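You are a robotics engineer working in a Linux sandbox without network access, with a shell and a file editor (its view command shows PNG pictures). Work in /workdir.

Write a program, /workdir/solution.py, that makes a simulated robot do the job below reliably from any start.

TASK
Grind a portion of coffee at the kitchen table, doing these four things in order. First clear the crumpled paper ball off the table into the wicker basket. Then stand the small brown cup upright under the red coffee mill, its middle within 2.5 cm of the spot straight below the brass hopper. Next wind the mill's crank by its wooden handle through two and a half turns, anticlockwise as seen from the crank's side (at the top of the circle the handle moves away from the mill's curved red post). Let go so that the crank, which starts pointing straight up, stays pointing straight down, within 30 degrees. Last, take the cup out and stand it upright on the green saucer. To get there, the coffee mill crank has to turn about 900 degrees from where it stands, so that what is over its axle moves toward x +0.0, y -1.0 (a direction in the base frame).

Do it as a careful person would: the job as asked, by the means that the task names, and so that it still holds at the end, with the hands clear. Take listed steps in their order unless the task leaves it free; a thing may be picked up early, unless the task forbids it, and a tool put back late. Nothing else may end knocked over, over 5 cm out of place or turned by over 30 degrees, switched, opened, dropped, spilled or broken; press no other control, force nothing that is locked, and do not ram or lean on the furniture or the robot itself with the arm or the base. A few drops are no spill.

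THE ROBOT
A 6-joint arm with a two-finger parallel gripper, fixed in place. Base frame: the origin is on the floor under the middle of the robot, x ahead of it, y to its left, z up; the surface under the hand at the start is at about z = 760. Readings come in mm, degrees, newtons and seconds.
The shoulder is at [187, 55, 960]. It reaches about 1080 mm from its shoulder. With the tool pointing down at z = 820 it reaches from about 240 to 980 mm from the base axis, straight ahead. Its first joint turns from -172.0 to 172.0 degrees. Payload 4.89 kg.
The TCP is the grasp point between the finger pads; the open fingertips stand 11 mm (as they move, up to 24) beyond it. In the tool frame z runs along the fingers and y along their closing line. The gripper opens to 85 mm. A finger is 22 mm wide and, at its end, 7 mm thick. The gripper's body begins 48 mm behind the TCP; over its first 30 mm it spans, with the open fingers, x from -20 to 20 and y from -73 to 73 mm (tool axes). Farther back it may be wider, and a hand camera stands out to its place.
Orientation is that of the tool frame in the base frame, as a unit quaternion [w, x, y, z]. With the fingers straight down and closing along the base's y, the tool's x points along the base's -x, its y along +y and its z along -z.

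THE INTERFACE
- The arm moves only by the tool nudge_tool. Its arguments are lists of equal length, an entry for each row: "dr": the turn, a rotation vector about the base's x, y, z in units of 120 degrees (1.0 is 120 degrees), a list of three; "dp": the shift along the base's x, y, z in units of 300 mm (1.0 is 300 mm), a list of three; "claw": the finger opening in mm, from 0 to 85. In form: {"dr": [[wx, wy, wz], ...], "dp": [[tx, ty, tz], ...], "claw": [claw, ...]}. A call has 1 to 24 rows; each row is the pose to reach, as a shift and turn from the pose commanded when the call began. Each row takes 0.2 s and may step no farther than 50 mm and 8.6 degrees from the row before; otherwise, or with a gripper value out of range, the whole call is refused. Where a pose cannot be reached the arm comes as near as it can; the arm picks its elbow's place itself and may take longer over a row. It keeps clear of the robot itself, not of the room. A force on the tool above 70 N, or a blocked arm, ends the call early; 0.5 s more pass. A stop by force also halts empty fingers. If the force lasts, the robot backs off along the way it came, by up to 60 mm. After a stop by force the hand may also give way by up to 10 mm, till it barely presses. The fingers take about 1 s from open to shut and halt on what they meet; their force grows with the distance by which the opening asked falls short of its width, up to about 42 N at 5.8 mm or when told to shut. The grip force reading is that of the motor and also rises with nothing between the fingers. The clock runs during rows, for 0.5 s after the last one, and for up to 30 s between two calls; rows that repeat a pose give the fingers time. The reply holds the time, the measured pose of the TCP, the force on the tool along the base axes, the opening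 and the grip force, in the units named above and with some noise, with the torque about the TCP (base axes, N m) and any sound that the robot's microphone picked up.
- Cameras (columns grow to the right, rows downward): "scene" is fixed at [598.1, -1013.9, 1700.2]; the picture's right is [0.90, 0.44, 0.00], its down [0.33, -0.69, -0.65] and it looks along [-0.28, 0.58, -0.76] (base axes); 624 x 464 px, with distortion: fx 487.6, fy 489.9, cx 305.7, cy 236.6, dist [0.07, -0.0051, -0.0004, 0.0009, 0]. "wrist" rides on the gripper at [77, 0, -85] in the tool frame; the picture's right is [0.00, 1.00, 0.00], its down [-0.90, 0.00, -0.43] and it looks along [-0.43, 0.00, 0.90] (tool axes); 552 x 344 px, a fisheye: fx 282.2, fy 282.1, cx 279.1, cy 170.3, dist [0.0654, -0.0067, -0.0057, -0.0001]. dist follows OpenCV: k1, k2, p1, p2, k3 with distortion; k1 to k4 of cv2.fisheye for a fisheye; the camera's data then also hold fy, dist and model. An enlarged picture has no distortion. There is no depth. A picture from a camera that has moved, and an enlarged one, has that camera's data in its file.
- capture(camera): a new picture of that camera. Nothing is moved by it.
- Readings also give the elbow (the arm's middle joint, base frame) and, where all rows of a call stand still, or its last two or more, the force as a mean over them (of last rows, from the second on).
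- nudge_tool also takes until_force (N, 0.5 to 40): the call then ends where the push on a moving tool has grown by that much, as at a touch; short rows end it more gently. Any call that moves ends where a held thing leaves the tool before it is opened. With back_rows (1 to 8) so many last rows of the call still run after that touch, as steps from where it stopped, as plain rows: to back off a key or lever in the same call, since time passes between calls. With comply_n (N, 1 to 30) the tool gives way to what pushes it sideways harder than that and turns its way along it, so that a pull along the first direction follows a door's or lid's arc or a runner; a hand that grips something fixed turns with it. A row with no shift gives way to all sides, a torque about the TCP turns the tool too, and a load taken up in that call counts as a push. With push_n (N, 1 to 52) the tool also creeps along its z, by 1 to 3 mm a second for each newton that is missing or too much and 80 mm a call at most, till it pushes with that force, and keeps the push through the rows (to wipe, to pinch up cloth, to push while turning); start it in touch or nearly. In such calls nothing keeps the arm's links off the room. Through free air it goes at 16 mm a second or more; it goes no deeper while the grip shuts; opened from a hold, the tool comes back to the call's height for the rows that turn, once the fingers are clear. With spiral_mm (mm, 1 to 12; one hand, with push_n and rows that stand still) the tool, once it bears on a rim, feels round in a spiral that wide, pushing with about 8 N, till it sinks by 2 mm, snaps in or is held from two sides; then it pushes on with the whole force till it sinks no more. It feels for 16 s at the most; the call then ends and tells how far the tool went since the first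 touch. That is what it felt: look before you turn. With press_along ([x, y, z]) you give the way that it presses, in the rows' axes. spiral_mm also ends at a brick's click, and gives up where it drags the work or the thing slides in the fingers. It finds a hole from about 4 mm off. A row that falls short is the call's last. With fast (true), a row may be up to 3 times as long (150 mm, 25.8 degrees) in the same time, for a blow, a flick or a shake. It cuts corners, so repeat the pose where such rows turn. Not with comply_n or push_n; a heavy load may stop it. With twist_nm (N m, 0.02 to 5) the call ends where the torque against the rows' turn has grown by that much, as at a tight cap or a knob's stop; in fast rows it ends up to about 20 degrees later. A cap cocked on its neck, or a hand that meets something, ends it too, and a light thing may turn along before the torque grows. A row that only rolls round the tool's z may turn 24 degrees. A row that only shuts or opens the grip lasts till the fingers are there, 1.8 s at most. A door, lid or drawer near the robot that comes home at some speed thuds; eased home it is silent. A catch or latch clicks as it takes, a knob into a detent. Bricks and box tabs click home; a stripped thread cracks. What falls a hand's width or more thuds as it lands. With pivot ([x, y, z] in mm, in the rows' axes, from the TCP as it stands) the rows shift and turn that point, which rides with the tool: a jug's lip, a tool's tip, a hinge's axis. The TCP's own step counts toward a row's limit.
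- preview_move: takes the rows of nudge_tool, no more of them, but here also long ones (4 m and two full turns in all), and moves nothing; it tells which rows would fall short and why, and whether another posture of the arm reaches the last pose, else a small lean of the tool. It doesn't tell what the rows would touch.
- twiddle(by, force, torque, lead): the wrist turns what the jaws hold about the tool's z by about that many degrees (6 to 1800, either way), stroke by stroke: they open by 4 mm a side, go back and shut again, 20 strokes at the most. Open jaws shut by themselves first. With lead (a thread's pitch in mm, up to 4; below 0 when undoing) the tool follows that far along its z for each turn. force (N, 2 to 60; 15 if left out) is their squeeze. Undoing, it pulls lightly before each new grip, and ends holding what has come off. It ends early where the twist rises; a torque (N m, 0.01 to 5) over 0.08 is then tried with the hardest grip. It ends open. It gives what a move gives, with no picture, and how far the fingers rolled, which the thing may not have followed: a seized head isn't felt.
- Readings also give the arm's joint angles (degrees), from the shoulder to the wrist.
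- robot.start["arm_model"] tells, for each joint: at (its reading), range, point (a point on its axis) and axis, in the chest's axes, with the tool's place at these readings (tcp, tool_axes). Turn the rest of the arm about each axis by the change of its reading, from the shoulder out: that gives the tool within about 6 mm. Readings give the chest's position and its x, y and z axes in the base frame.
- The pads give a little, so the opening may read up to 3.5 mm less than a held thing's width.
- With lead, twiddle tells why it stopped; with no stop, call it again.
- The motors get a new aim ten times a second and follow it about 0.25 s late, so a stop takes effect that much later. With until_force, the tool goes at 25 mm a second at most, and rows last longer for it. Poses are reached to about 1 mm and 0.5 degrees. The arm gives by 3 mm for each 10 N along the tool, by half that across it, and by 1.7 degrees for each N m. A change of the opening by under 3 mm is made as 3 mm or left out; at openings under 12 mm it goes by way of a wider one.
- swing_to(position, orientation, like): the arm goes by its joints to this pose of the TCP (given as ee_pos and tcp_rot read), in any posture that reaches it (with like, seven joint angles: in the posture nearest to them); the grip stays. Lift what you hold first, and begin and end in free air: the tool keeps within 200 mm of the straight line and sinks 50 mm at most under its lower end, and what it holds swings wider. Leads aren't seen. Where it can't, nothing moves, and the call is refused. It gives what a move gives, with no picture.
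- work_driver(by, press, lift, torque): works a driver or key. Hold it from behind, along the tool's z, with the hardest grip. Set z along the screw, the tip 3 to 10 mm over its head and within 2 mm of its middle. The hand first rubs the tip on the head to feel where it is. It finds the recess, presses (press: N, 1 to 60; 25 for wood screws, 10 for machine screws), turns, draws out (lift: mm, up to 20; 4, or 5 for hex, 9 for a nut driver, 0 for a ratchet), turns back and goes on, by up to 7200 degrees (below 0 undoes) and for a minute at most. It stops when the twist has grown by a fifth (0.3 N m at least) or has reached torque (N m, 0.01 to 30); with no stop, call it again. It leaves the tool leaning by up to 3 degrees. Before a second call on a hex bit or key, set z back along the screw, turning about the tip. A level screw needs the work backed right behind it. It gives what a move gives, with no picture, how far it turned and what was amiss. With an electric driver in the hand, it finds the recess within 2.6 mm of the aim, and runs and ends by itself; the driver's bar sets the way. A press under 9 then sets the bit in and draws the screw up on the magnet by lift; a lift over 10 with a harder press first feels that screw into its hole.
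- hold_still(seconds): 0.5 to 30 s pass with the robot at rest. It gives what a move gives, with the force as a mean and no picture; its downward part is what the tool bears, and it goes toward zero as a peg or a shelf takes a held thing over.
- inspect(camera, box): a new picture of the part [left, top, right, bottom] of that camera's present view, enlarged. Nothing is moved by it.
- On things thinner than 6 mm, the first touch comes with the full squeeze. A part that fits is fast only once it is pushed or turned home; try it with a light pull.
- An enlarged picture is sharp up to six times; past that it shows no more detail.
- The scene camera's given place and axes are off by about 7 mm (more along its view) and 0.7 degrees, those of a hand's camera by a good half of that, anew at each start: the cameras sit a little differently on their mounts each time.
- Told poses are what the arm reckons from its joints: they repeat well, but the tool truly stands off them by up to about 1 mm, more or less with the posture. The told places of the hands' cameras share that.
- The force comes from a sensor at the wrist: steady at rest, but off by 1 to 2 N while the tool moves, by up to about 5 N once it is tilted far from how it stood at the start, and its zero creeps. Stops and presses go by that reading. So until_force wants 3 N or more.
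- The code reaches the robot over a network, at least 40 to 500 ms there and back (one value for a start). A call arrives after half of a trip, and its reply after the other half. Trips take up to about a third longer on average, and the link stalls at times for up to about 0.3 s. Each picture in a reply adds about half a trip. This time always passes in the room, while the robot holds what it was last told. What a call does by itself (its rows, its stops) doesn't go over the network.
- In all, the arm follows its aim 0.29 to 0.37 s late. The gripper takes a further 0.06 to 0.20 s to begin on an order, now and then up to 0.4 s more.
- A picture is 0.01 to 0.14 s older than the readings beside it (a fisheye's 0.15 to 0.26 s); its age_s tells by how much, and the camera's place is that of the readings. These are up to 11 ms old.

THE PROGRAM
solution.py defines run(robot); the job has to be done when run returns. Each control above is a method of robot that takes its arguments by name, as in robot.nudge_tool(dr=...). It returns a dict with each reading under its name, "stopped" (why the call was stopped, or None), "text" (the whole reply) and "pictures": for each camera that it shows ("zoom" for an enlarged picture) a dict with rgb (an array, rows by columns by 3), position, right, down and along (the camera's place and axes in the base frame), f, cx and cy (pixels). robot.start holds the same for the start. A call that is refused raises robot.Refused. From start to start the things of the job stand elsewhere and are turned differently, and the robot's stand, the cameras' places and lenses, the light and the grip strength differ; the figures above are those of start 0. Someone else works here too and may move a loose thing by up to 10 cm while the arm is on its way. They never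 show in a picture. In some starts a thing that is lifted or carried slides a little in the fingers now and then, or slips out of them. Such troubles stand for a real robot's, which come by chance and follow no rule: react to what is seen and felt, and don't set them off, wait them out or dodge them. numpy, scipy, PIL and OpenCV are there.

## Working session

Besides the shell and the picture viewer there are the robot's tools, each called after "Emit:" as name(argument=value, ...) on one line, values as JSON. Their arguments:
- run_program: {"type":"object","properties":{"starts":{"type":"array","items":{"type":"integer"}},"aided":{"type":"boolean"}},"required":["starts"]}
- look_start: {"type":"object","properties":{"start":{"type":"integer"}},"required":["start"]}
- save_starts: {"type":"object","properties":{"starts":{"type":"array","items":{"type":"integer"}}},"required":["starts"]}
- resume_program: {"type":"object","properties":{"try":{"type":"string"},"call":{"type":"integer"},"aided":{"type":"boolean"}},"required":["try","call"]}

Start 0 reads:
t: 0.0
ee_pos: [356.8, -349.7, 1190.0]
tcp_rot: [0.0, 0.0, 1.0, 0.0]
force: [0.0, 0.0, 0.0]
ft_torque: [0.0, 0.0, 0.0]
width: 85.1
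grasp_force: 0.0
joint angles: [-66.6, -6.8, 0.0, 89.4, 82.7, 90.0, -66.6]
elbow: [46.8, 49.0, 1382.2]
chest position: [0.0, 0.1, 960.1]
chest axes: [[1.0, 0.0, 0.0], [0.0, 1.0, 0.0], [0.0, 0.0, 1.0]]
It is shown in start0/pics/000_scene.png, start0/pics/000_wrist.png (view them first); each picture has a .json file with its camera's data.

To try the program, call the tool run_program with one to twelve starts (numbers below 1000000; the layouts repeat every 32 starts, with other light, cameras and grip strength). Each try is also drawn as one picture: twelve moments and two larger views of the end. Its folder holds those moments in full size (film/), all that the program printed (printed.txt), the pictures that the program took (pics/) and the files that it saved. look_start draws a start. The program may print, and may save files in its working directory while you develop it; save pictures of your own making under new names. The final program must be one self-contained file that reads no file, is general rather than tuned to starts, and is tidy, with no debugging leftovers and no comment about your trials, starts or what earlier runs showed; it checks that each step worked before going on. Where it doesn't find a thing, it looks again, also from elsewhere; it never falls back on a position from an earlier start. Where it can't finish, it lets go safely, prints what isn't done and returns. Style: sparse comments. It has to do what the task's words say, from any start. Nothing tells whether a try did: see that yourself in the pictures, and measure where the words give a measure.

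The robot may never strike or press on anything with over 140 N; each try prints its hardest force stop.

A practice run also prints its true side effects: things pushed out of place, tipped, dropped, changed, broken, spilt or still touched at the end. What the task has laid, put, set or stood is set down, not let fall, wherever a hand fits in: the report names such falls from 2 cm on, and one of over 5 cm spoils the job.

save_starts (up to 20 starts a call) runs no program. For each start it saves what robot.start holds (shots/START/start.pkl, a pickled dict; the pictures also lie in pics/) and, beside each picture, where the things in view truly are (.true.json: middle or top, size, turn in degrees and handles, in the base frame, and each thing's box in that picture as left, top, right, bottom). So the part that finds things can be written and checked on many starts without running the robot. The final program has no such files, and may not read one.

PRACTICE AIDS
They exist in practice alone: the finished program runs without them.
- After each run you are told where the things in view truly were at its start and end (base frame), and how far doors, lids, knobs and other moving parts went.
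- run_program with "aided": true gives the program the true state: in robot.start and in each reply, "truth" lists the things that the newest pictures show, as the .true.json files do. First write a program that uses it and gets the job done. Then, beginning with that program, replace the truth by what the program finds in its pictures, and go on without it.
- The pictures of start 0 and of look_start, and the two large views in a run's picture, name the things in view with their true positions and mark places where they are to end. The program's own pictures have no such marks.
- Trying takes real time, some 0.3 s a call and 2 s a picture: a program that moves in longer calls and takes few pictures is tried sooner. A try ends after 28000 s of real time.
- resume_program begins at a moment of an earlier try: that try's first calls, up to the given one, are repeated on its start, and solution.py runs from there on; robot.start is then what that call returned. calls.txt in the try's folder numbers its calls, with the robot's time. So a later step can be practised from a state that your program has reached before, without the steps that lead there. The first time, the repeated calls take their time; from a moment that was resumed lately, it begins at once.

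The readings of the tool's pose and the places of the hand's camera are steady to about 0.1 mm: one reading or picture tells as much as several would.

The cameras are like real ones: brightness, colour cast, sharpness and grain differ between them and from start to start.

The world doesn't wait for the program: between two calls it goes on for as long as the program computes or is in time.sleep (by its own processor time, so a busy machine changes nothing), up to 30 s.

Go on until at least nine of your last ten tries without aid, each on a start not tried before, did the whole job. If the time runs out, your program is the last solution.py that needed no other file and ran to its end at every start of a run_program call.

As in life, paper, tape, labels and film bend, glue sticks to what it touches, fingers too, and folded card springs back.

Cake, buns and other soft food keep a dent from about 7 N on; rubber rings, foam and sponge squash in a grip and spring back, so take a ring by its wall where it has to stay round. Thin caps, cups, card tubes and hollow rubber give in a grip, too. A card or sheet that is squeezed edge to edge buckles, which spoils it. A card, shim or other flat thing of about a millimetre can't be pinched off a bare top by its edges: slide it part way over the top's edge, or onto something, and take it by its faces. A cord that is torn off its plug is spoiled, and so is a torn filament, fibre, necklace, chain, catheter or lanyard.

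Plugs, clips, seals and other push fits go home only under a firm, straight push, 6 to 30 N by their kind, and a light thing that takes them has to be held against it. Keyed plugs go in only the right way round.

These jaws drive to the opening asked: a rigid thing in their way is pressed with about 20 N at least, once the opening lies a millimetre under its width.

```bash
cd /workdir; ls -laR . | head -50; cat start0/pics/*.json; nproc; free -g; python3 -V; pip list 2>/dev/null | head -50
```

```text
.:
total 16
drwxr-xr-x  4 agent agent 4096 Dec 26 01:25 .
drwxr-xr-x 22 root  root  4096 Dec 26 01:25 ..
drwxr-xr-x  2 agent agent 4096 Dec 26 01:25 pics
drwxr-xr-x  3 agent agent 4096 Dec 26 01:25 start0

./pics:
total 8
drwxr-xr-x 2 agent agent 4096 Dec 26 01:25 .
drwxr-xr-x 4 agent agent 4096 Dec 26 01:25 ..

./start0:
total 12
drwxr-xr-x 3 agent agent 4096 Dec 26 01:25 .
drwxr-xr-x 4 agent agent 4096 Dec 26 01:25 ..
drwxr-xr-x 2 agent agent 4096 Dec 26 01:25 pics

./start0/pics:
total 744
drwxr-xr-x 2 agent agent   4096 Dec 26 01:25 .
drwxr-xr-x 3 agent agent   4096 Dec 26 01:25 ..
-rw-r--r-- 1 agent agent    273 Jan  1  1970 000_scene.json
-rw-r--r-- 1 agent agent 446383 Jan  1  1970 000_scene.png
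-rw-r--r-- 1 agent agent    271 Jan  1  1970 000_wrist.json
-rw-r--r-- 1 agent agent 297055 Jan  1  1970 000_wrist.png
{"position": [598.1, -1013.9, 1700.2], "right": [0.8995, 0.4369, 0.0], "down": [0.3332, -0.686, -0.6468], "along": [-0.2826, 0.5818, -0.7627], "f": 487.6, "cx": 305.7, "cy": 236.6, "fy": 489.9, "dist": [0.07, -0.0051, -0.0004, 0.0009, 0], "model": "radial", "age_s": 0.042}{"position": [280.2, -349.6, 1274.9], "right": [0.0003, 1.0, -0.0015], "down": [0.903, 0.0003, 0.4296], "along": [0.4296, -0.0015, -0.903], "f": 282.2, "cx": 279.1, "cy": 170.3, "fy": 282.1, "dist": [0.0654, -0.0067, -0.0057, -0.0001], "model": "fisheye", "age_s": 0.223}2
               total        used        free      shared  buff/cache   available
Mem:               3           0           3           0           0           3
Swap:              0           0           0
Python 3.13.15
```

View /workdir/start0/pics/000_scene.png

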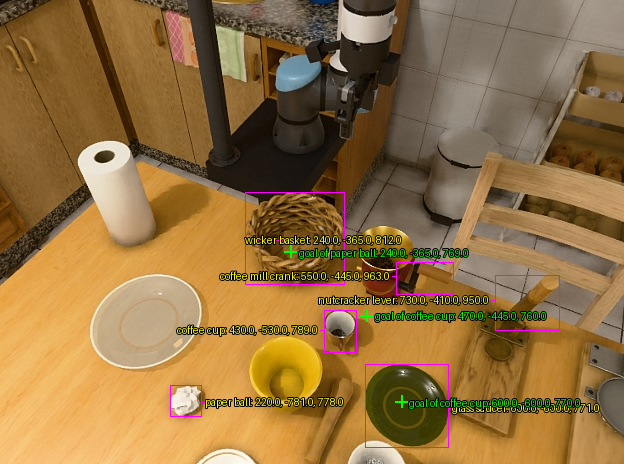

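View /workdir/start0/pics/000_wrist.png

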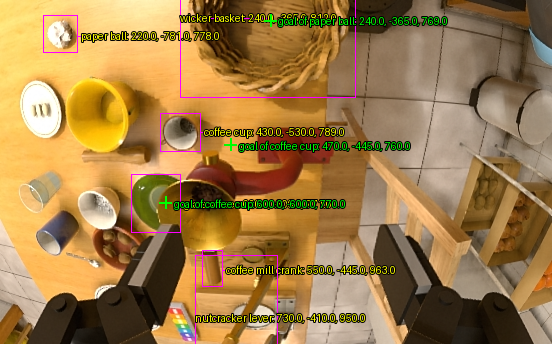

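Emit:
save_starts(starts=[0,1,2,3,4,5,6,7,8,9,10,11,12,13,14,15,16,17,18,19])

```text
shots/0: start.pkl, pics/000_scene.true.json, pics/000_wrist.true.json
shots/1: start.pkl, pics/000_scene.true.json, pics/000_wrist.true.json
shots/2: start.pkl, pics/000_scene.true.json, pics/000_wrist.true.json
shots/3: start.pkl, pics/000_scene.true.json, pics/000_wrist.true.json
shots/4: start.pkl, pics/000_scene.true.json, pics/000_wrist.true.json
shots/5: start.pkl, pics/000_scene.true.json, pics/000_wrist.true.json
shots/6: start.pkl, pics/000_scene.true.json, pics/000_wrist.true.json
shots/7: start.pkl, pics/000_scene.true.json, pics/000_wrist.true.json
shots/8: start.pkl, pics/000_scene.true.json, pics/000_wrist.true.json
shots/9: start.pkl, pics/000_scene.true.json, pics/000_wrist.true.json
shots/10: start.pkl, pics/000_scene.true.json, pics/000_wrist.true.json
shots/11: start.pkl, pics/000_scene.true.json, pics/000_wrist.true.json
shots/12: start.pkl, pics/000_scene.true.json, pics/000_wrist.true.json
shots/13: start.pkl, pics/000_scene.true.json, pics/000_wrist.true.json
shots/14: start.pkl, pics/000_scene.true.json, pics/000_wrist.true.json
shots/15: start.pkl, pics/000_scene.true.json, pics/000_wrist.true.json
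shots/16: start.pkl, pics/000_scene.true.json, pics/000_wrist.true.json
shots/17: start.pkl, pics/000_scene.true.json, pics/000_wrist.true.json
shots/18: start.pkl, pics/000_scene.true.json, pics/000_wrist.true.json
shots/19: start.pkl, pics/000_scene.true.json, pics/000_wrist.true.json
```

```bash
cd /workdir; python3 -c "
import numpy, scipy, PIL, cv2
print(numpy.__version__, scipy.__version__, PIL.__version__, cv2.__version__)
import importlib
for m in ['matplotlib','sklearn','skimage','torch','numba','mujoco']:
    try:
        importlib.import_module(m); print(m,'ok')
    except Exception as e: print(m,'no')
"; which gcc g++ cc; ls -R shots | head -30
```

```text
2.3.5 1.16.1 12.3.0 4.12.0
matplotlib no
sklearn no
skimage no
torch no
numba no
mujoco ok
shots:
0
1
10
11
12
13
14
15
16
17
18
19
2
3
4
5
6
7
8
9

shots/0:
pics
start.pkl

shots/0/pics:
000_scene.json
000_scene.png
000_scene.true.jsonwhich: no gcc in (/usr/local/sbin:/usr/local/bin:/usr/sbin:/usr/bin:/sbin:/bin)
which: no g++ in (/usr/local/sbin:/usr/local/bin:/usr/sbin:/usr/bin:/sbin:/bin)
which: no cc in (/usr/local/sbin:/usr/local/bin:/usr/sbin:/usr/bin:/sbin:/bin)
```

Emit:
save_starts(starts=[20,21,22,23,24,25,26,27,28,29,30,31])

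```text
shots/20: start.pkl, pics/000_scene.true.json, pics/000_wrist.true.json
shots/21: start.pkl, pics/000_scene.true.json, pics/000_wrist.true.json
shots/22: start.pkl, pics/000_scene.true.json, pics/000_wrist.true.json
shots/23: start.pkl, pics/000_scene.true.json, pics/000_wrist.true.json
shots/24: start.pkl, pics/000_scene.true.json, pics/000_wrist.true.json
shots/25: start.pkl, pics/000_scene.true.json, pics/000_wrist.true.json
shots/26: start.pkl, pics/000_scene.true.json, pics/000_wrist.true.json
shots/27: start.pkl, pics/000_scene.true.json, pics/000_wrist.true.json
shots/28: start.pkl, pics/000_scene.true.json, pics/000_wrist.true.json
shots/29: start.pkl, pics/000_scene.true.json, pics/000_wrist.true.json
shots/30: start.pkl, pics/000_scene.true.json, pics/000_wrist.true.json
shots/31: start.pkl, pics/000_scene.true.json, pics/000_wrist.true.json
```

```bash
cd /workdir; cat shots/0/pics/000_scene.true.json; echo; cat shots/0/pics/000_wrist.true.json; echo; python3 -c "
import pickle
s=pickle.load(open('shots/0/start.pkl','rb'))
for k,v in s.items():
    if k=='pictures':
        for c,p in v.items():
            print(c,{a:(b if a!='rgb' else b.shape) for a,b in p.items()})
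    else: print(k,':',v)
"
```

```text
{"time_s": 0.0, "things": [{"name": "paper ball", "centre": [220.0, -781.0, 778.0], "size": [63.0, 55.0, 35.0], "yaw": 56.0, "tilt": 0, "foot_top_z": [760.0, 795.0], "box": [170, 385, 201, 416]}, {"name": "wicker basket", "centre": [240.0, -365.0, 812.0], "size": [222.0, 222.0, 104.0], "yaw": -101.0, "tilt": 0, "foot_top_z": [760.0, 864.0], "box": [245, 192, 344, 284]}, {"name": "coffee cup", "centre": [430.0, -530.0, 789.0], "size": [85.0, 63.0, 59.0], "yaw": -63.0, "tilt": 0, "foot_top_z": [760.0, 819.0], "box": [324, 310, 356, 352]}, {"name": "spot under the coffee mill", "top": [470.0, -445.0, 760.0], "size": [80.0, 80.0], "yaw": 0.0}, {"name": "coffee mill crank", "centre": [550.0, -445.0, 963.0], "handles": [[570.0, -445.0, 986.0]], "moves": "turns", "axis": [1.0, 0.0, 0.0], "pivot": [520.0, -445.0, 915.0], "now": 0.0, "shut_open": [0.0, 360.0], "box": [396, 262, 453, 294]}, {"name": "glass saucer", "centre": [600.0, -600.0, 771.0], "size": [158.0, 158.0, 22.0], "yaw": 0.0, "tilt": 0, "foot_top_z": [760.0, 782.0], "box": [365, 364, 448, 447]}, {"name": "nutcracker lever", "centre": [730.0, -410.0, 950.0], "moves": "turns", "axis": [1.0, 0.0, 0.0], "pivot": [730.0, -365.0, 826.0], "now": 0.0, "shut_open": [0.0, 76.0], "box": [495, 275, 559, 330]}]}
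{"time_s": 0.0, "things": [{"name": "paper ball", "centre": [220.0, -781.0, 778.0], "size": [63.0, 55.0, 35.0], "yaw": 56.0, "tilt": 0, "foot_top_z": [760.0, 795.0], "box": [43, 15, 77, 52]}, {"name": "wicker basket", "centre": [240.0, -365.0, 812.0], "size": [222.0, 222.0, 104.0], "yaw": -101.0, "tilt": 0, "foot_top_z": [760.0, 864.0], "box": [180, -61, 355, 97]}, {"name": "coffee cup", "centre": [430.0, -530.0, 789.0], "size": [85.0, 63.0, 59.0], "yaw": -63.0, "tilt": 0, "foot_top_z": [760.0, 819.0], "box": [160, 113, 200, 151]}, {"name": "spot under the coffee mill", "top": [470.0, -445.0, 760.0], "size": [80.0, 80.0], "yaw": 0.0}, {"name": "coffee mill crank", "centre": [550.0, -445.0, 963.0], "handles": [[570.0, -445.0, 986.0]], "moves": "turns", "axis": [1.0, 0.0, 0.0], "pivot": [520.0, -445.0, 915.0], "now": 0.0, "shut_open": [0.0, 360.0], "box": [202, 250, 222, 286]}, {"name": "glass saucer", "centre": [600.0, -600.0, 771.0], "size": [158.0, 158.0, 22.0], "yaw": 0.0, "tilt": 0, "foot_top_z": [760.0, 782.0], "box": [131, 174, 180, 232]}, {"name": "nutcracker lever", "centre": [730.0, -410.0, 950.0], "moves": "turns", "axis": [1.0, 0.0, 0.0], "pivot": [730.0, -365.0, 826.0], "now": 0.0, "shut_open": [0.0, 76.0], "box": [195, 255, 277, 376]}]}
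stopped : None
text : t: 0.0
ee_pos: [356.8, -349.7, 1190.0]
tcp_rot: [0.0, 0.0, 1.0, 0.0]
force: [0.0, 0.0, 0.0]
ft_torque: [0.0, 0.0, 0.0]
width: 85.1
grasp_force: 0.0
joint angles: [-66.6, -6.8, 0.0, 89.4, 82.7, 90.0, -66.6]
elbow: [46.8, 49.0, 1382.2]
chest position: [0.0, 0.1, 960.1]
chest axes: [[1.0, 0.0, 0.0], [0.0, 1.0, 0.0], [0.0, 0.0, 1.0]]
t : 0.0
ee_pos : [356.8, -349.7, 1190.0]
tcp_rot : [0.0, 0.0, 1.0, 0.0]
force : [0.0, 0.0, 0.0]
ft_torque : [0.0, 0.0, 0.0]
width : 85.1
grasp_force : 0.0
joint angles : [-66.6, -6.8, 0.0, 89.4, 82.7, 90.0, -66.6]
elbow : [46.8, 49.0, 1382.2]
chest position : [0.0, 0.1, 960.1]
chest axes : [[1.0, 0.0, 0.0], [0.0, 1.0, 0.0], [0.0, 0.0, 1.0]]
scene {'position': array([  598.1, -1013.9,  1700.2]), 'right': array([0.8995, 0.4369, 0.    ]), 'down': array([ 0.3332, -0.686 , -0.6468]), 'along': array([-0.2826,  0.5818, -0.7627]), 'f': 487.6, 'cx': 305.7, 'cy': 236.6, 'fy': 489.9, 'dist': array([ 0.07  , -0.0051, -0.0004,  0.0009,  0.    ]), 'model': 'radial', 'age_s': 0.042, 'rgb': (464, 624, 3)}
wrist {'position': array([ 280.2, -349.6, 1274.9]), 'right': array([ 3.0e-04,  1.0e+00, -1.5e-03]), 'down': array([9.030e-01, 3.000e-04, 4.296e-01]), 'along': array([ 0.4296, -0.0015, -0.903 ]), 'f': 282.2, 'cx': 279.1, 'cy': 170.3, 'fy': 282.1, 'dist': array([ 0.0654, -0.0067, -0.0057, -0.0001]), 'model': 'fisheye', 'age_s': 0.223, 'rgb': (344, 552, 3)}
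arm_model : {'at': [-66.64, -6.76, 0.0, 89.43, 82.68, 90.03, -66.63], 'range': [[-170.0, 170.0], [-95.0, 112.0], [0.0, 0.0], [2.0, 164.0], [-66.0, 273.0], [-170.0, 170.0], [-175.0, 175.0]], 'point': [[60.0, 0.0, 0.0], [186.7, 54.7, 0.0], [186.7, 54.7, 0.0], [46.6, 48.7, 422.0], [200.7, -308.2, 472.1], [317.3, -257.8, 472.1], [356.9, -349.7, 372.1]], 'axis': [[0.0, 0.0, 1.0], [0.918, 0.3965, 0.0], [0.0, 0.0, 0.0], [0.918, 0.3965, 0.0], [-0.918, -0.3965, 0.0], [-0.3965, 0.918, -0.0003], [-0.0003, -0.0004, -1.0]], 'slides': [False, False, False, False, False, False, False], 'tcp': [356.9, -349.8, 230.1], 'tool_axes': [[-1.0, 0.0003, 0.0003], [0.0003, 1.0, -0.0004], [-0.0003, -0.0004, -1.0]]}
```

```bash
cd /workdir; mkdir -p dev view; cat > dev/summ.py <<'E'
import pickle, json, numpy as np
for i in range(32):
    s=pickle.load(open(f'shots/{i}/start.pkl','rb'))
    t={}
    for c in ('scene','wrist'):
        for x in json.load(open(f'shots/{i}/pics/000_{c}.true.json'))['things']:
            t.setdefault(x['name'],x)
    print(i,'ee',s['ee_pos'],s['tcp_rot'],'chest',s['chest position'],'J',s['joint angles'], 'cam',s['pictures']['scene']['position'])
    for n,x in t.items():
        print('    ',n,{k:v for k,v in x.items() if k not in('name','box','moves','shut_open','tilt')})
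E
python3 dev/summ.py | head -150
```

```text
0 ee [356.8, -349.7, 1190.0] [0.0, 0.0, 1.0, 0.0] chest [0.0, 0.1, 960.1] J [-66.6, -6.8, 0.0, 89.4, 82.7, 90.0, -66.6] cam [  598.1 -1013.9  1700.2]
     paper ball {'centre': [220.0, -781.0, 778.0], 'size': [63.0, 55.0, 35.0], 'yaw': 56.0, 'foot_top_z': [760.0, 795.0]}
     wicker basket {'centre': [240.0, -365.0, 812.0], 'size': [222.0, 222.0, 104.0], 'yaw': -101.0, 'foot_top_z': [760.0, 864.0]}
     coffee cup {'centre': [430.0, -530.0, 789.0], 'size': [85.0, 63.0, 59.0], 'yaw': -63.0, 'foot_top_z': [760.0, 819.0]}
     spot under the coffee mill {'top': [470.0, -445.0, 760.0], 'size': [80.0, 80.0], 'yaw': 0.0}
     coffee mill crank {'centre': [550.0, -445.0, 963.0], 'handles': [[570.0, -445.0, 986.0]], 'axis': [1.0, 0.0, 0.0], 'pivot': [520.0, -445.0, 915.0], 'now': 0.0}
     glass saucer {'centre': [600.0, -600.0, 771.0], 'size': [158.0, 158.0, 22.0], 'yaw': 0.0, 'foot_top_z': [760.0, 782.0]}
     nutcracker lever {'centre': [730.0, -410.0, 950.0], 'axis': [1.0, 0.0, 0.0], 'pivot': [730.0, -365.0, 826.0], 'now': 0.0}
1 ee [410.7, 303.5, 1135.8] [0.0, 0.001, 1.0, 0.0] chest [0.0, -0.1, 959.8] J [24.1, -6.5, 0.0, 97.2, 90.7, 90.0, 24.2] cam [ 796.8  830.9 1645.8]
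     paper ball {'centre': [511.0, 595.0, 778.0], 'size': [63.0, 55.0, 35.0], 'yaw': 44.0, 'foot_top_z': [760.0, 795.0]}
     wicker basket {'centre': [455.0, 299.0, 812.0], 'size': [222.0, 222.0, 104.0], 'yaw': 138.0, 'foot_top_z': [760.0, 864.0]}
     coffee cup {'centre': [211.0, 465.0, 789.0], 'size': [85.0, 63.0, 59.0], 'yaw': -53.0, 'foot_top_z': [760.0, 819.0]}
     spot under the coffee mill {'top': [230.0, 612.0, 760.0], 'size': [80.0, 80.0], 'yaw': 135.0}
     coffee mill crank {'centre': [173.0, 668.0, 963.0], 'handles': [[159.0, 682.0, 986.0]], 'axis': [-0.71, 0.71, 0.0], 'pivot': [194.0, 647.0, 915.0], 'now': 0.0}
     glass saucer {'centre': [247.0, 813.0, 771.0], 'size': [158.0, 158.0, 22.0], 'yaw': 135.0, 'foot_top_z': [760.0, 782.0]}
     kitchen roll {'centre': [700.0, 191.0, 880.0], 'size': [110.0, 110.0, 240.0], 'yaw': 135.0, 'foot_top_z': [760.0, 1000.0]}
2 ee [241.4, 440.7, 1183.8] [0.0, 0.0, 1.0, 0.0] chest [0.0, 0.2, 960.1] J [51.3, -4.3, 0.0, 88.2, 83.8, 90.0, 51.3] cam [1042.7  208.1 1715.7]
     paper ball {'centre': [758.0, 130.0, 778.0], 'size': [63.0, 55.0, 35.0], 'yaw': -178.0, 'foot_top_z': [760.0, 795.0]}
     wicker basket {'centre': [474.0, -6.0, 812.0], 'size': [222.0, 222.0, 104.0], 'yaw': 145.0, 'foot_top_z': [760.0, 864.0]}
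     coffee cup {'centre': [445.0, 253.0, 789.0], 'size': [85.0, 63.0, 59.0], 'yaw': 139.0, 'foot_top_z': [760.0, 819.0]}
     spot under the coffee mill {'top': [545.0, 370.0, 760.0], 'size': [80.0, 80.0], 'yaw': 90.0}
     coffee mill crank {'centre': [545.0, 450.0, 963.0], 'handles': [[545.0, 470.0, 986.0]], 'axis': [0.0, 1.0, 0.0], 'pivot': [545.0, 420.0, 915.0], 'now': 0.0}
     glass saucer {'centre': [700.0, 500.0, 771.0], 'size': [158.0, 158.0, 22.0], 'yaw': 90.0, 'foot_top_z': [760.0, 782.0]}
     nutcracker lever {'centre': [510.0, 630.0, 950.0], 'axis': [0.0, 1.0, 0.0], 'pivot': [465.0, 630.0, 826.0], 'now': 0.0}
3 ee [457.8, 151.3, 1174.7] [0.0, 0.0, 1.0, 0.0] chest [-0.0, -0.1, 960.0] J [2.5, -11.7, 0.0, 95.7, 84.1, 90.0, 2.5] cam [ 636.5 -939.8 1589.7]
     paper ball {'centre': [616.0, -555.0, 778.0], 'size': [63.0, 55.0, 35.0], 'yaw': 117.0, 'foot_top_z': [760.0, 795.0]}
     wicker basket {'centre': [322.0, -398.0, 812.0], 'size': [222.0, 222.0, 104.0], 'yaw': 134.0, 'foot_top_z': [760.0, 864.0]}
     coffee cup {'centre': [527.0, -306.0, 789.0], 'size': [85.0, 63.0, 59.0], 'yaw': -60.0, 'foot_top_z': [760.0, 819.0]}
     spot under the coffee mill {'top': [576.0, -194.0, 760.0], 'size': [80.0, 80.0], 'yaw': 45.0}
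     coffee mill crank {'centre': [633.0, -138.0, 963.0], 'handles': [[647.0, -124.0, 986.0]], 'axis': [0.71, 0.71, 0.0], 'pivot': [612.0, -159.0, 915.0], 'now': 0.0}
     glass saucer {'centre': [778.0, -212.0, 771.0], 'size': [158.0, 158.0, 22.0], 'yaw': 45.0, 'foot_top_z': [760.0, 782.0]}
     nutcracker lever {'centre': [735.0, 14.0, 950.0], 'axis': [0.71, 0.71, 0.0], 'pivot': [704.0, 46.0, 826.0], 'now': 0.0}
4 ee [195.9, -482.6, 1141.9] [0.0, 0.0, 1.0, 0.0] chest [-0.0, 0.1, 960.3] J [-89.8, -1.2, 0.0, 91.4, 90.2, 90.0, -89.8] cam [ 764.8 -937.3 1729.7]
     paper ball {'centre': [357.0, -735.0, 778.0], 'size': [63.0, 55.0, 35.0], 'yaw': 80.0, 'foot_top_z': [760.0, 795.0]}
     wicker basket {'centre': [232.0, -347.0, 812.0], 'size': [222.0, 222.0, 104.0], 'yaw': 2.0, 'foot_top_z': [760.0, 864.0]}
     coffee cup {'centre': [537.0, -528.0, 789.0], 'size': [85.0, 63.0, 59.0], 'yaw': -135.0, 'foot_top_z': [760.0, 819.0]}
     spot under the coffee mill {'top': [570.0, -445.0, 760.0], 'size': [80.0, 80.0], 'yaw': 0.0}
     coffee mill crank {'centre': [650.0, -445.0, 963.0], 'handles': [[670.0, -445.0, 986.0]], 'axis': [1.0, 0.0, 0.0], 'pivot': [620.0, -445.0, 915.0], 'now': 0.0}
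     glass saucer {'centre': [700.0, -600.0, 771.0], 'size': [158.0, 158.0, 22.0], 'yaw': 0.0, 'foot_top_z': [760.0, 782.0]}
     kitchen roll {'centre': [-60.0, -480.0, 880.0], 'size': [110.0, 110.0, 240.0], 'yaw': 0.0, 'foot_top_z': [760.0, 1000.0]}
     glass plate {'centre': [142.0, -675.0, 770.0], 'size': [232.0, 232.0, 20.0], 'yaw': 0.0, 'foot_top_z': [760.0, 780.0]}
5 ee [344.6, 483.4, 1161.1] [0.0, 0.0, 1.0, 0.0] chest [0.1, -0.1, 960.2] J [45.7, 7.2, 0.0, 79.6, 86.8, 90.0, 45.7] cam [1308.6   -9.1 1671.4]
     paper ball {'centre': [922.0, -31.0, 778.0], 'size': [63.0, 55.0, 35.0], 'yaw': -21.0, 'foot_top_z': [760.0, 795.0]}
     wicker basket {'centre': [540.0, -198.0, 812.0], 'size': [222.0, 222.0, 104.0], 'yaw': 99.0, 'foot_top_z': [760.0, 864.0]}
     coffee cup {'centre': [523.0, 28.0, 789.0], 'size': [85.0, 63.0, 59.0], 'yaw': -130.0, 'foot_top_z': [760.0, 819.0]}
     spot under the coffee mill {'top': [595.0, 220.0, 760.0], 'size': [80.0, 80.0], 'yaw': 90.0}
     coffee mill crank {'centre': [595.0, 300.0, 963.0], 'handles': [[595.0, 320.0, 986.0]], 'axis': [0.0, 1.0, 0.0], 'pivot': [595.0, 270.0, 915.0], 'now': 0.0}
     glass saucer {'centre': [750.0, 350.0, 771.0], 'size': [158.0, 158.0, 22.0], 'yaw': 90.0, 'foot_top_z': [760.0, 782.0]}
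     nutcracker lever {'centre': [560.0, 480.0, 950.0], 'axis': [0.0, 1.0, 0.0], 'pivot': [515.0, 480.0, 826.0], 'now': 0.0}
     pastry press lever {'centre': [536.0, 720.0, 943.0], 'axis': [0.0, 1.0, 0.0], 'pivot': [494.0, 720.0, 837.0], 'now': 0.0}
6 ee [191.4, 463.4, 1196.4] [0.0, 0.0, 1.0, 0.0] chest [-0.0, -0.0, 960.1] J [58.0, -3.5, 0.0, 85.5, 82.1, 90.0, 58.0] cam [ 889.3  892.2 1424.2]
     paper ball {'centre': [589.0, 500.0, 778.0], 'size': [63.0, 55.0, 35.0], 'yaw': -63.0, 'foot_top_z': [760.0, 795.0]}
     wicker basket {'centre': [441.0, 201.0, 812.0], 'size': [222.0, 222.0, 104.0], 'yaw': -137.0, 'foot_top_z': [760.0, 864.0]}
     coffee cup {'centre': [376.0, 504.0, 789.0], 'size': [85.0, 63.0, 59.0], 'yaw': -149.0, 'foot_top_z': [760.0, 819.0]}
     spot under the coffee mill {'top': [265.0, 506.0, 760.0], 'size': [80.0, 80.0], 'yaw': 135.0}
     coffee mill crank {'centre': [209.0, 562.0, 963.0], 'handles': [[194.0, 576.0, 986.0]], 'axis': [-0.71, 0.71, 0.0], 'pivot': [230.0, 541.0, 915.0], 'now': 0.0}
     glass saucer {'centre': [283.0, 707.0, 771.0], 'size': [158.0, 158.0, 22.0], 'yaw': 135.0, 'foot_top_z': [760.0, 782.0]}
     nutcracker lever {'centre': [57.0, 665.0, 950.0], 'axis': [-0.71, 0.71, 0.0], 'pivot': [25.0, 633.0, 826.0], 'now': 0.0}
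7 ee [565.9, 272.6, 1140.5] [0.0, 0.0, 1.0, 0.0] chest [0.1, -0.2, 960.1] J [14.8, 9.0, 0.0, 80.5, 89.6, 90.0, 14.8] cam [ 755.   804.8 1645.8]
     paper ball {'centre': [487.0, 541.0, 778.0], 'size': [63.0, 55.0, 35.0], 'yaw': -33.0, 'foot_top_z': [760.0, 795.0]}
     wicker basket {'centre': [412.0, 246.0, 812.0], 'size': [222.0, 222.0, 104.0], 'yaw': 53.0, 'foot_top_z': [760.0, 864.0]}
     coffee cup {'centre': [312.0, 538.0, 789.0], 'size': [85.0, 63.0, 59.0], 'yaw': 154.0, 'foot_top_z': [760.0, 819.0]}
     spot under the coffee mill {'top': [194.0, 576.0, 760.0], 'size': [80.0, 80.0], 'yaw': 135.0}
     coffee mill crank {'centre': [138.0, 633.0, 963.0], 'handles': [[124.0, 647.0, 986.0]], 'axis': [-0.71, 0.71, 0.0], 'pivot': [159.0, 612.0, 915.0], 'now': 0.0}
     glass saucer {'centre': [212.0, 778.0, 771.0], 'size': [158.0, 158.0, 22.0], 'yaw': 135.0, 'foot_top_z': [760.0, 782.0]}
     kitchen roll {'centre': [665.0, 156.0, 880.0], 'size': [110.0, 110.0, 240.0], 'yaw': 135.0, 'foot_top_z': [760.0, 1000.0]}
     glass plate {'centre': [660.0, 436.0, 770.0], 'size': [232.0, 232.0, 20.0], 'yaw': 135.0, 'foot_top_z': [760.0, 780.0]}
8 ee [160.8, 474.0, 1201.1] [0.0, 0.0, 1.0, 0.0] chest [-0.0, 0.1, 960.0] J [61.9, -3.0, 0.0, 84.4, 81.4, 90.0, 61.9] cam [ 663.9 1036.  1663.1]
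     paper ball {'centre': [597.0, 642.0, 778.0], 'size': [63.0, 55.0, 35.0], 'yaw': 92.0, 'foot_top_z': [760.0, 795.0]}
     wicker basket {'centre': [437.0, 296.0, 812.0], 'size': [222.0, 222.0, 104.0], 'yaw': 133.0, 'foot_top_z': [760.0, 864.0]}
     coffee cup {'centre': [321.0, 525.0, 789.0], 'size': [85.0, 63.0, 59.0], 'yaw': 27.0, 'foot_top_z': [760.0, 819.0]}
     spot under the coffee mill {'top': [230.0, 612.0, 760.0], 'size': [80.0, 80.0], 'yaw': 135.0}
     coffee mill crank {'centre': [173.0, 668.0, 963.0], 'handles': [[159.0, 682.0, 986.0]], 'axis': [-0.71, 0.71, 0.0], 'pivot': [194.0, 647.0, 915.0], 'now': 0.0}
     glass saucer {'centre': [247.0, 813.0, 771.0], 'size': [158.0, 158.0, 22.0], 'yaw': 135.0, 'foot_top_z': [760.0, 782.0]}
     nutcracker lever {'centre': [21.0, 771.0, 950.0], 'axis': [-0.71, 0.71, 0.0], 'pivot': [-11.0, 739.0, 826.0], 'now': 0.0}
9 ee [510.2, -232.5, 1162.9] [0.0, 0.0, 1.0, 0.0] chest [-0.0, -0.1, 960.0] J [-42.7, -0.4, 0.0, 87.5, 87.1, 90.0, -42.6] cam [1007.8 -734.7 1664.7]
     paper ball {'centre': [707.0, -495.0, 778.0], 'size': [63.0, 55.0, 35.0], 'yaw': -15.0, 'foot_top_z': [760.0, 795.0]}
     wicker basket {'centre': [327.0, -391.0, 812.0], 'size': [222.0, 222.0, 104.0], 'yaw': -52.0, 'foot_top_z': [760.0, 864.0]}
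     coffee cup {'centre': [433.0, -170.0, 789.0], 'size': [85.0, 63.0, 59.0], 'yaw': -39.0, 'foot_top_z': [760.0, 819.0]}
     spot under the coffee mill {'top': [647.0, -124.0, 760.0], 'size': [80.0, 80.0], 'yaw': 45.0}
     coffee mill crank {'centre': [704.0, -67.0, 963.0], 'handles': [[718.0, -53.0, 986.0]], 'axis': [0.71, 0.71, 0.0], 'pivot': [682.0, -88.0, 915.0], 'now': 0.0}
     glass saucer {'centre': [849.0, -141.0, 771.0], 'size': [158.0, 158.0, 22.0], 'yaw': 45.0, 'foot_top_z': [760.0, 782.0]}
     mortar {'centre': [742.0, -346.0, 804.0], 'size': [136.0, 136.0, 88.0], 'yaw': 45.0, 'foot_top_z': [760.0, 848.0]}
10 ee [285.1, 367.4, 1155.1] [0.001, 0.0, 1.0, 0.001] chest [-0.0, 0.2, 960.2] J [40.4, -11.2, 0.0, 98.3, 87.2, 90.0, 40.4] cam [ 583.6 1193.  1534.1]
     paper ball {'centre': [678.0, 628.0, 778.0], 'size': [63.0, 55.0, 35.0], 'yaw': 41.0, 'foot_top_z': [760.0, 795.0]}
     wicker basket {'centre': [511.0, 274.0, 812.0], 'size': [222.0, 222.0, 104.0], 'yaw': -52.0, 'foot_top_z': [760.0, 864.0]}
     coffee cup {'centre': [425.0, 547.0, 789.0], 'size': [85.0, 63.0, 59.0], 'yaw': -88.0, 'foot_top_z': [760.0, 819.0]}
     spot under the coffee mill {'top': [301.0, 612.0, 760.0], 'size': [80.0, 80.0], 'yaw': 135.0}
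     coffee mill crank {'centre': [244.0, 668.0, 963.0], 'handles': [[230.0, 682.0, 986.0]], 'axis': [-0.71, 0.71, 0.0], 'pivot': [265.0, 647.0, 915.0], 'now': 0.0}
     glass saucer {'centre': [318.0, 813.0, 771.0], 'size': [158.0, 158.0, 22.0], 'yaw': 135.0, 'foot_top_z': [760.0, 782.0]}
11 ee [571.9, 131.6, 1192.3] [0.0, 0.0, 1.0, 0.0] chest [0.1, 0.0, 959.9] J [-0.3, 3.0, 0.0, 79.7, 82.7, 90.0, -0.3] cam [1013.9 -293.5 1725.9]
     paper ball {'centre': [928.0, -5.0, 778.0], 'size': [63.0, 55.0, 35.0], 'yaw': -59.0, 'foot_top_z': [760.0, 795.0]}
     wicker basket {'centre': [507.0, -130.0, 812.0], 'size': [222.0, 222.0, 104.0], 'yaw': -91.0, 'foot_top_z': [760.0, 864.0]}
     coffee cup {'centre': [634.0, 90.0, 789.0], 'size': [85.0, 63.0, 59.0], 'yaw': 81.0, 'foot_top_z': [760.0, 819.0]}
     spot under the coffee mill {'top': [595.0, 220.0, 760.0], 'size': [80.0, 80.0], 'yaw': 90.0}
     coffee mill crank {'centre': [595.0, 300.0, 963.0], 'handles': [[595.0, 320.0, 986.0]], 'axis': [0.0, 1.0, 0.0], 'pivot': [595.0, 270.0, 915.0], 'now': 0.0}
     glass saucer {'centre': [750.0, 350.0, 771.0], 'size': [158.0, 158.0, 22.0], 'yaw': 90.0, 'foot_top_z': [760.0, 782.0]}
     nutcracker lever {'centre': [560.0, 480.0, 950.0], 'axis': [0.0, 1.0, 0.0], 'pivot': [515.0, 480.0, 826.0], 'now': 0.0}
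12 ee [450.5, -322.9, 1163.6] [0.001, -0.001, 1.0, 0.0] chest [-0.1, 0.1, 960.0] J [-54.9, -0.4, 0.0, 87.3, 86.9, 89.9, -55.0] cam [1395.6  -17.9 1598.1]
     paper ball {'centre': [820.0, -408.0, 778.0], 'size': [63.0, 55.0, 35.0], 'yaw': 141.0, 'foot_top_z': [760.0, 795.0]}
     wicker basket {'centre': [399.0, -212.0, 812.0], 'size': [222.0, 222.0, 104.0], 'yaw': -162.0, 'foot_top_z': [760.0, 864.0]}
     coffee cup {'centre': [691.0, -73.0, 789.0], 'size': [85.0, 63.0, 59.0], 'yaw': -161.0, 'foot_top_z': [760.0, 819.0]}
     spot under the coffee mill {'top': [718.0, 18.0, 760.0], 'size': [80.0, 80.0], 'yaw': 45.0}
     coffee mill crank {'centre': [774.0, 74.0, 963.0], 'handles': [[788.0, 88.0, 986.0]], 'axis': [0.71, 0.71, 0.0], 'pivot': [753.0, 53.0, 915.0], 'now': 0.0}
     glass saucer {'centre': [919.0, 0.0, 771.0], 'size': [158.0, 158.0, 22.0], 'yaw': 45.0, 'foot_top_z': [760.0, 782.0]}
     kitchen roll {'centre': [297.0, -453.0, 880.0], 'size': [110.0, 110.0, 240.0], 'yaw': 45.0, 'foot_top_z': [760.0, 1000.0]}
     glass plate {'centre': [578.0, -448.0, 770.0], 'size': [232.0, 232.0, 20.0], 'yaw': 45.0, 'foot_top_z': [760.0, 780.0]}
13 ee [295.8, 449.7, 1182.5] [0.0, 0.0, 1.0, 0.0] chest [-0.0, 0.0, 960.2] J [47.0, 0.0, 0.0, 84.2, 84.2, 90.0, 47.0] cam [1360.3 -156.3 1463.2]
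     paper ball {'centre': [749.0, -25.0, 778.0], 'size': [63.0, 55.0, 35.0], 'yaw': 107.0, 'foot_top_z': [760.0, 795.0]}
     wicker basket {'centre': [543.0, -179.0, 812.0], 'size': [222.0, 222.0, 104.0], 'yaw': -151.0, 'foot_top_z': [760.0, 864.0]}
     coffee cup {'centre': [484.0, 105.0, 789.0], 'size': [85.0, 63.0, 59.0], 'yaw': -37.0, 'foot_top_z': [760.0, 819.0]}
     spot under the coffee mill {'top': [595.0, 220.0, 760.0], 'size': [80.0, 80.0], 'yaw': 90.0}
     coffee mill crank {'centre': [595.0, 300.0, 963.0], 'handles': [[595.0, 320.0, 986.0]], 'axis': [0.0, 1.0, 0.0], 'pivot': [595.0, 270.0, 915.0], 'now': 0.0}
     glass saucer {'centre': [750.0, 350.0, 771.0], 'size': [158.0, 158.0, 22.0], 'yaw': 90.0, 'foot_top_z': [760.0, 782.0]}
     nutcracker lever {'centre': [560.0, 480.0, 950.0], 'axis': [0.0, 1.0, 0.0], 'pivot': [515.0, 480.0, 826.0], 'now': 0.0}
     pastry press lever {'centre': [536.0, 720.0, 943.0], 'axis': [0.0, 1.0, 0.0], 'pivot': [494.0, 720.0, 837.0], 'now': 0.0}
14 ee [579.8, -198.6, 1166.3] [0.0, 0.001, 1.0, 0.0] chest [0.0, -0.1, 960.1] J [-34.8, 6.6, 0.0, 79.6, 86.1, 90.0, -34.8] cam [ 898.5 -777.2 1557.3]
     paper ball {'centre': [580.0, -339.0, 778.0], 'size': [63.0, 55.0, 35.0], 'yaw': -30.0, 'foot_top_z': [760.0, 795.0]}
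     wicker basket {'centre': [296.0, -397.0, 812.0], 'size': [222.0, 222.0, 104.0], 'yaw': -134.0, 'foot_top_z': [760.0, 864.0]}
     coffee cup {'centre': [465.0, -304.0, 789.0], 'size': [85.0, 63.0, 59.0], 'yaw': -66.0, 'foot_top_z': [760.0, 819.0]}
     spot under the coffee mill {'top': [576.0, -195.0, 760.0], 'size': [80.0, 80.0], 'yaw': 45.0}
     coffee mill crank {'centre': [633.0, -138.0, 963.0], 'handles': [[647.0, -124.0, 986.0]], 'axis': [0.71, 0.71, 0.0], 'pivot': [612.0, -159.0, 915.0], 'now': 0.0}
     glass saucer {'centre': [778.0, -212.0, 771.0], 'size': [158.0, 158.0, 22.0], 'yaw': 45.0, 'foot_top_z': [760.0, 782.0]}
     nutcracker lever {'centre': [735.0, 14.0, 950.0], 'axis': [0.71, 0.71, 0.0], 'pivot': [704.0, 46.0, 826.0], 'now': 0.0}
     mortar {'centre': [672.0, -417.0, 804.0], 'size': [136.0, 136.0, 88.0], 'yaw': 45.0, 'foot_top_z': [760.0, 848.0]}
15 ee [335.9, -368.9, 1155.6] [0.0, 0.0, 1.0, 0.0] chest [-0.1, 0.0, 960.0] J [-70.1, -6.9, 0.0, 94.6, 87.7, 90.0, -70.2] cam [ 479.   322.5 1548.9]
     paper ball {'centre': [535.0, -576.0, 778.0], 'size': [63.0, 55.0, 35.0], 'yaw': -93.0, 'foot_top_z': [760.0, 795.0]}
     wicker basket {'centre': [291.0, -501.0, 812.0], 'size': [222.0, 222.0, 104.0], 'yaw': 45.0, 'foot_top_z': [760.0, 864.0]}
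     coffee cup {'centre': [435.0, -255.0, 789.0], 'size': [85.0, 63.0, 59.0], 'yaw': 74.0, 'foot_top_z': [760.0, 819.0]}
     spot under the coffee mill {'top': [541.0, -230.0, 760.0], 'size': [80.0, 80.0], 'yaw': 45.0}
     coffee mill crank {'centre': [598.0, -173.0, 963.0], 'handles': [[612.0, -159.0, 986.0]], 'axis': [0.71, 0.71, 0.0], 'pivot': [576.0, -194.0, 915.0], 'now': 0.0}
     glass saucer {'centre': [742.0, -247.0, 771.0], 'size': [158.0, 158.0, 22.0], 'yaw': 45.0, 'foot_top_z': [760.0, 782.0]}
16 ee [127.4, 456.9, 1198.0] [0.0, 0.0, 1.0, 0.0] chest [-0.0, 0.1, 960.1] J [64.8, -6.2, 0.0, 87.7, 81.5, 90.0, 64.7] cam [1018.8 -154.5 1591.7]
     paper ball {'centre': [735.0, 157.0, 778.0], 'size': [63.0, 55.0, 35.0], 'yaw': -168.0, 'foot_top_z': [760.0, 795.0]}
     wicker basket {'centre': [371.0, 34.0, 812.0], 'size': [222.0, 222.0, 104.0], 'yaw': 10.0, 'foot_top_z': [760.0, 864.0]}
     coffee cup {'centre': [365.0, 262.0, 789.0], 'size': [85.0, 63.0, 59.0], 'yaw': -20.0, 'foot_top_z': [760.0, 819.0]}
     spot under the coffee mill {'top': [445.0, 370.0, 760.0], 'size': [80.0, 80.0], 'yaw': 90.0}
     coffee mill crank {'centre': [445.0, 450.0, 963.0], 'handles': [[445.0, 470.0, 986.0]], 'axis': [0.0, 1.0, 0.0], 'pivot': [445.0, 420.0, 915.0], 'now': 0.0}
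     glass saucer {'centre': [600.0, 500.0, 771.0], 'size': [158.0, 158.0, 22.0], 'yaw': 90.0, 'foot_top_z': [760.0, 782.0]}
     nutcracker lever {'centre': [410.0, 630.0, 950.0], 'axis': [0.0, 1.0, 0.0], 'pivot': [365.0, 630.0, 826.0], 'now': 0.0}
17 ee [463.9, 314.5, 1168.6] [0.0, 0.0, 1.0, 0.0] chest [-0.2, -0.1, 960.3] J [22.7, 0.4, 0.0, 85.8, 86.2, 90.0, 22.8] cam [1035.7  562.4 1647.3]
     paper ball {'centre': [939.0, 17.0, 778.0], 'size': [63.0, 55.0, 35.0], 'yaw': -1.0, 'foot_top_z': [760.0, 795.0]}
     wicker basket {'centre': [562.0, -195.0, 812.0], 'size': [222.0, 222.0, 104.0], 'yaw': -84.0, 'foot_top_z': [760.0, 864.0]}
     coffee cup {'centre': [689.0, 143.0, 789.0], 'size': [85.0, 63.0, 59.0], 'yaw': -15.0, 'foot_top_z': [760.0, 819.0]}
     spot under the coffee mill {'top': [645.0, 220.0, 760.0], 'size': [80.0, 80.0], 'yaw': 90.0}
     coffee mill crank {'centre': [645.0, 300.0, 963.0], 'handles': [[645.0, 320.0, 986.0]], 'axis': [0.0, 1.0, 0.0], 'pivot': [645.0, 270.0, 915.0], 'now': 0.0}
     glass saucer {'centre': [800.0, 350.0, 771.0], 'size': [158.0, 158.0, 22.0], 'yaw': 90.0, 'foot_top_z': [760.0, 782.0]}
     nutcracker lever {'centre': [610.0, 480.0, 950.0], 'axis': [0.0, 1.0, 0.0], 'pivot': [565.0, 480.0, 826.0], 'now': 0.0}
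18 ee [63.9, -444.7, 1201.4] [0.001, 0.0, 1.0, 0.0] chest [-0.0, 0.1, 960.0] J [-107.1, -8.5, 0.0, 89.2, 80.7, 89.9, -107.1] cam [   26.5 -1155.8  1681.3]
     paper ball {'centre': [152.0, -835.0, 778.0], 'size': [63.0, 55.0, 35.0], 'yaw': -44.0, 'foot_top_z': [760.0, 795.0]}Traceback (most recent call last):
  File "/workdir/dev/summ.py", line 10, in <module>
    print('    ',n,{k:v for k,v in x.items() if k not in('name','box','moves','shut_open','tilt')})
    ~~~~~^^^^^^^^^^^^^^^^^^^^^^^^^^^^^^^^^^^^^^^^^^^^^^^^^^^^^^^^^^^^^^^^^^^^^^^^^^^^^^^^^^^^^^^^^^
BrokenPipeError: [Errno 32] Broken pipe
```

```bash
cd /workdir; cat > dev/mont.py <<'E'
import pickle, numpy as np, cv2, sys
for cam in ('scene','wrist'):
  for g in range(4):
    ims=[]
    for i in range(g*8,g*8+8):
        s=pickle.load(open(f'shots/{i}/start.pkl','rb'))
        im=s['pictures'][cam]['rgb'][:,:,::-1].copy()
        cv2.putText(im,str(i),(5,25),0,0.9,(0,0,255),2)
        ims.append(im)
    ims.append(np.zeros_like(ims[0]))
    M=np.vstack([np.hstack(ims[r*3:r*3+3]) for r in range(3)])
    cv2.imwrite(f'view/m_{cam}_{g}.jpg',M,[1,92])
E
python3 dev/mont.py
```

```text
(no output)
```

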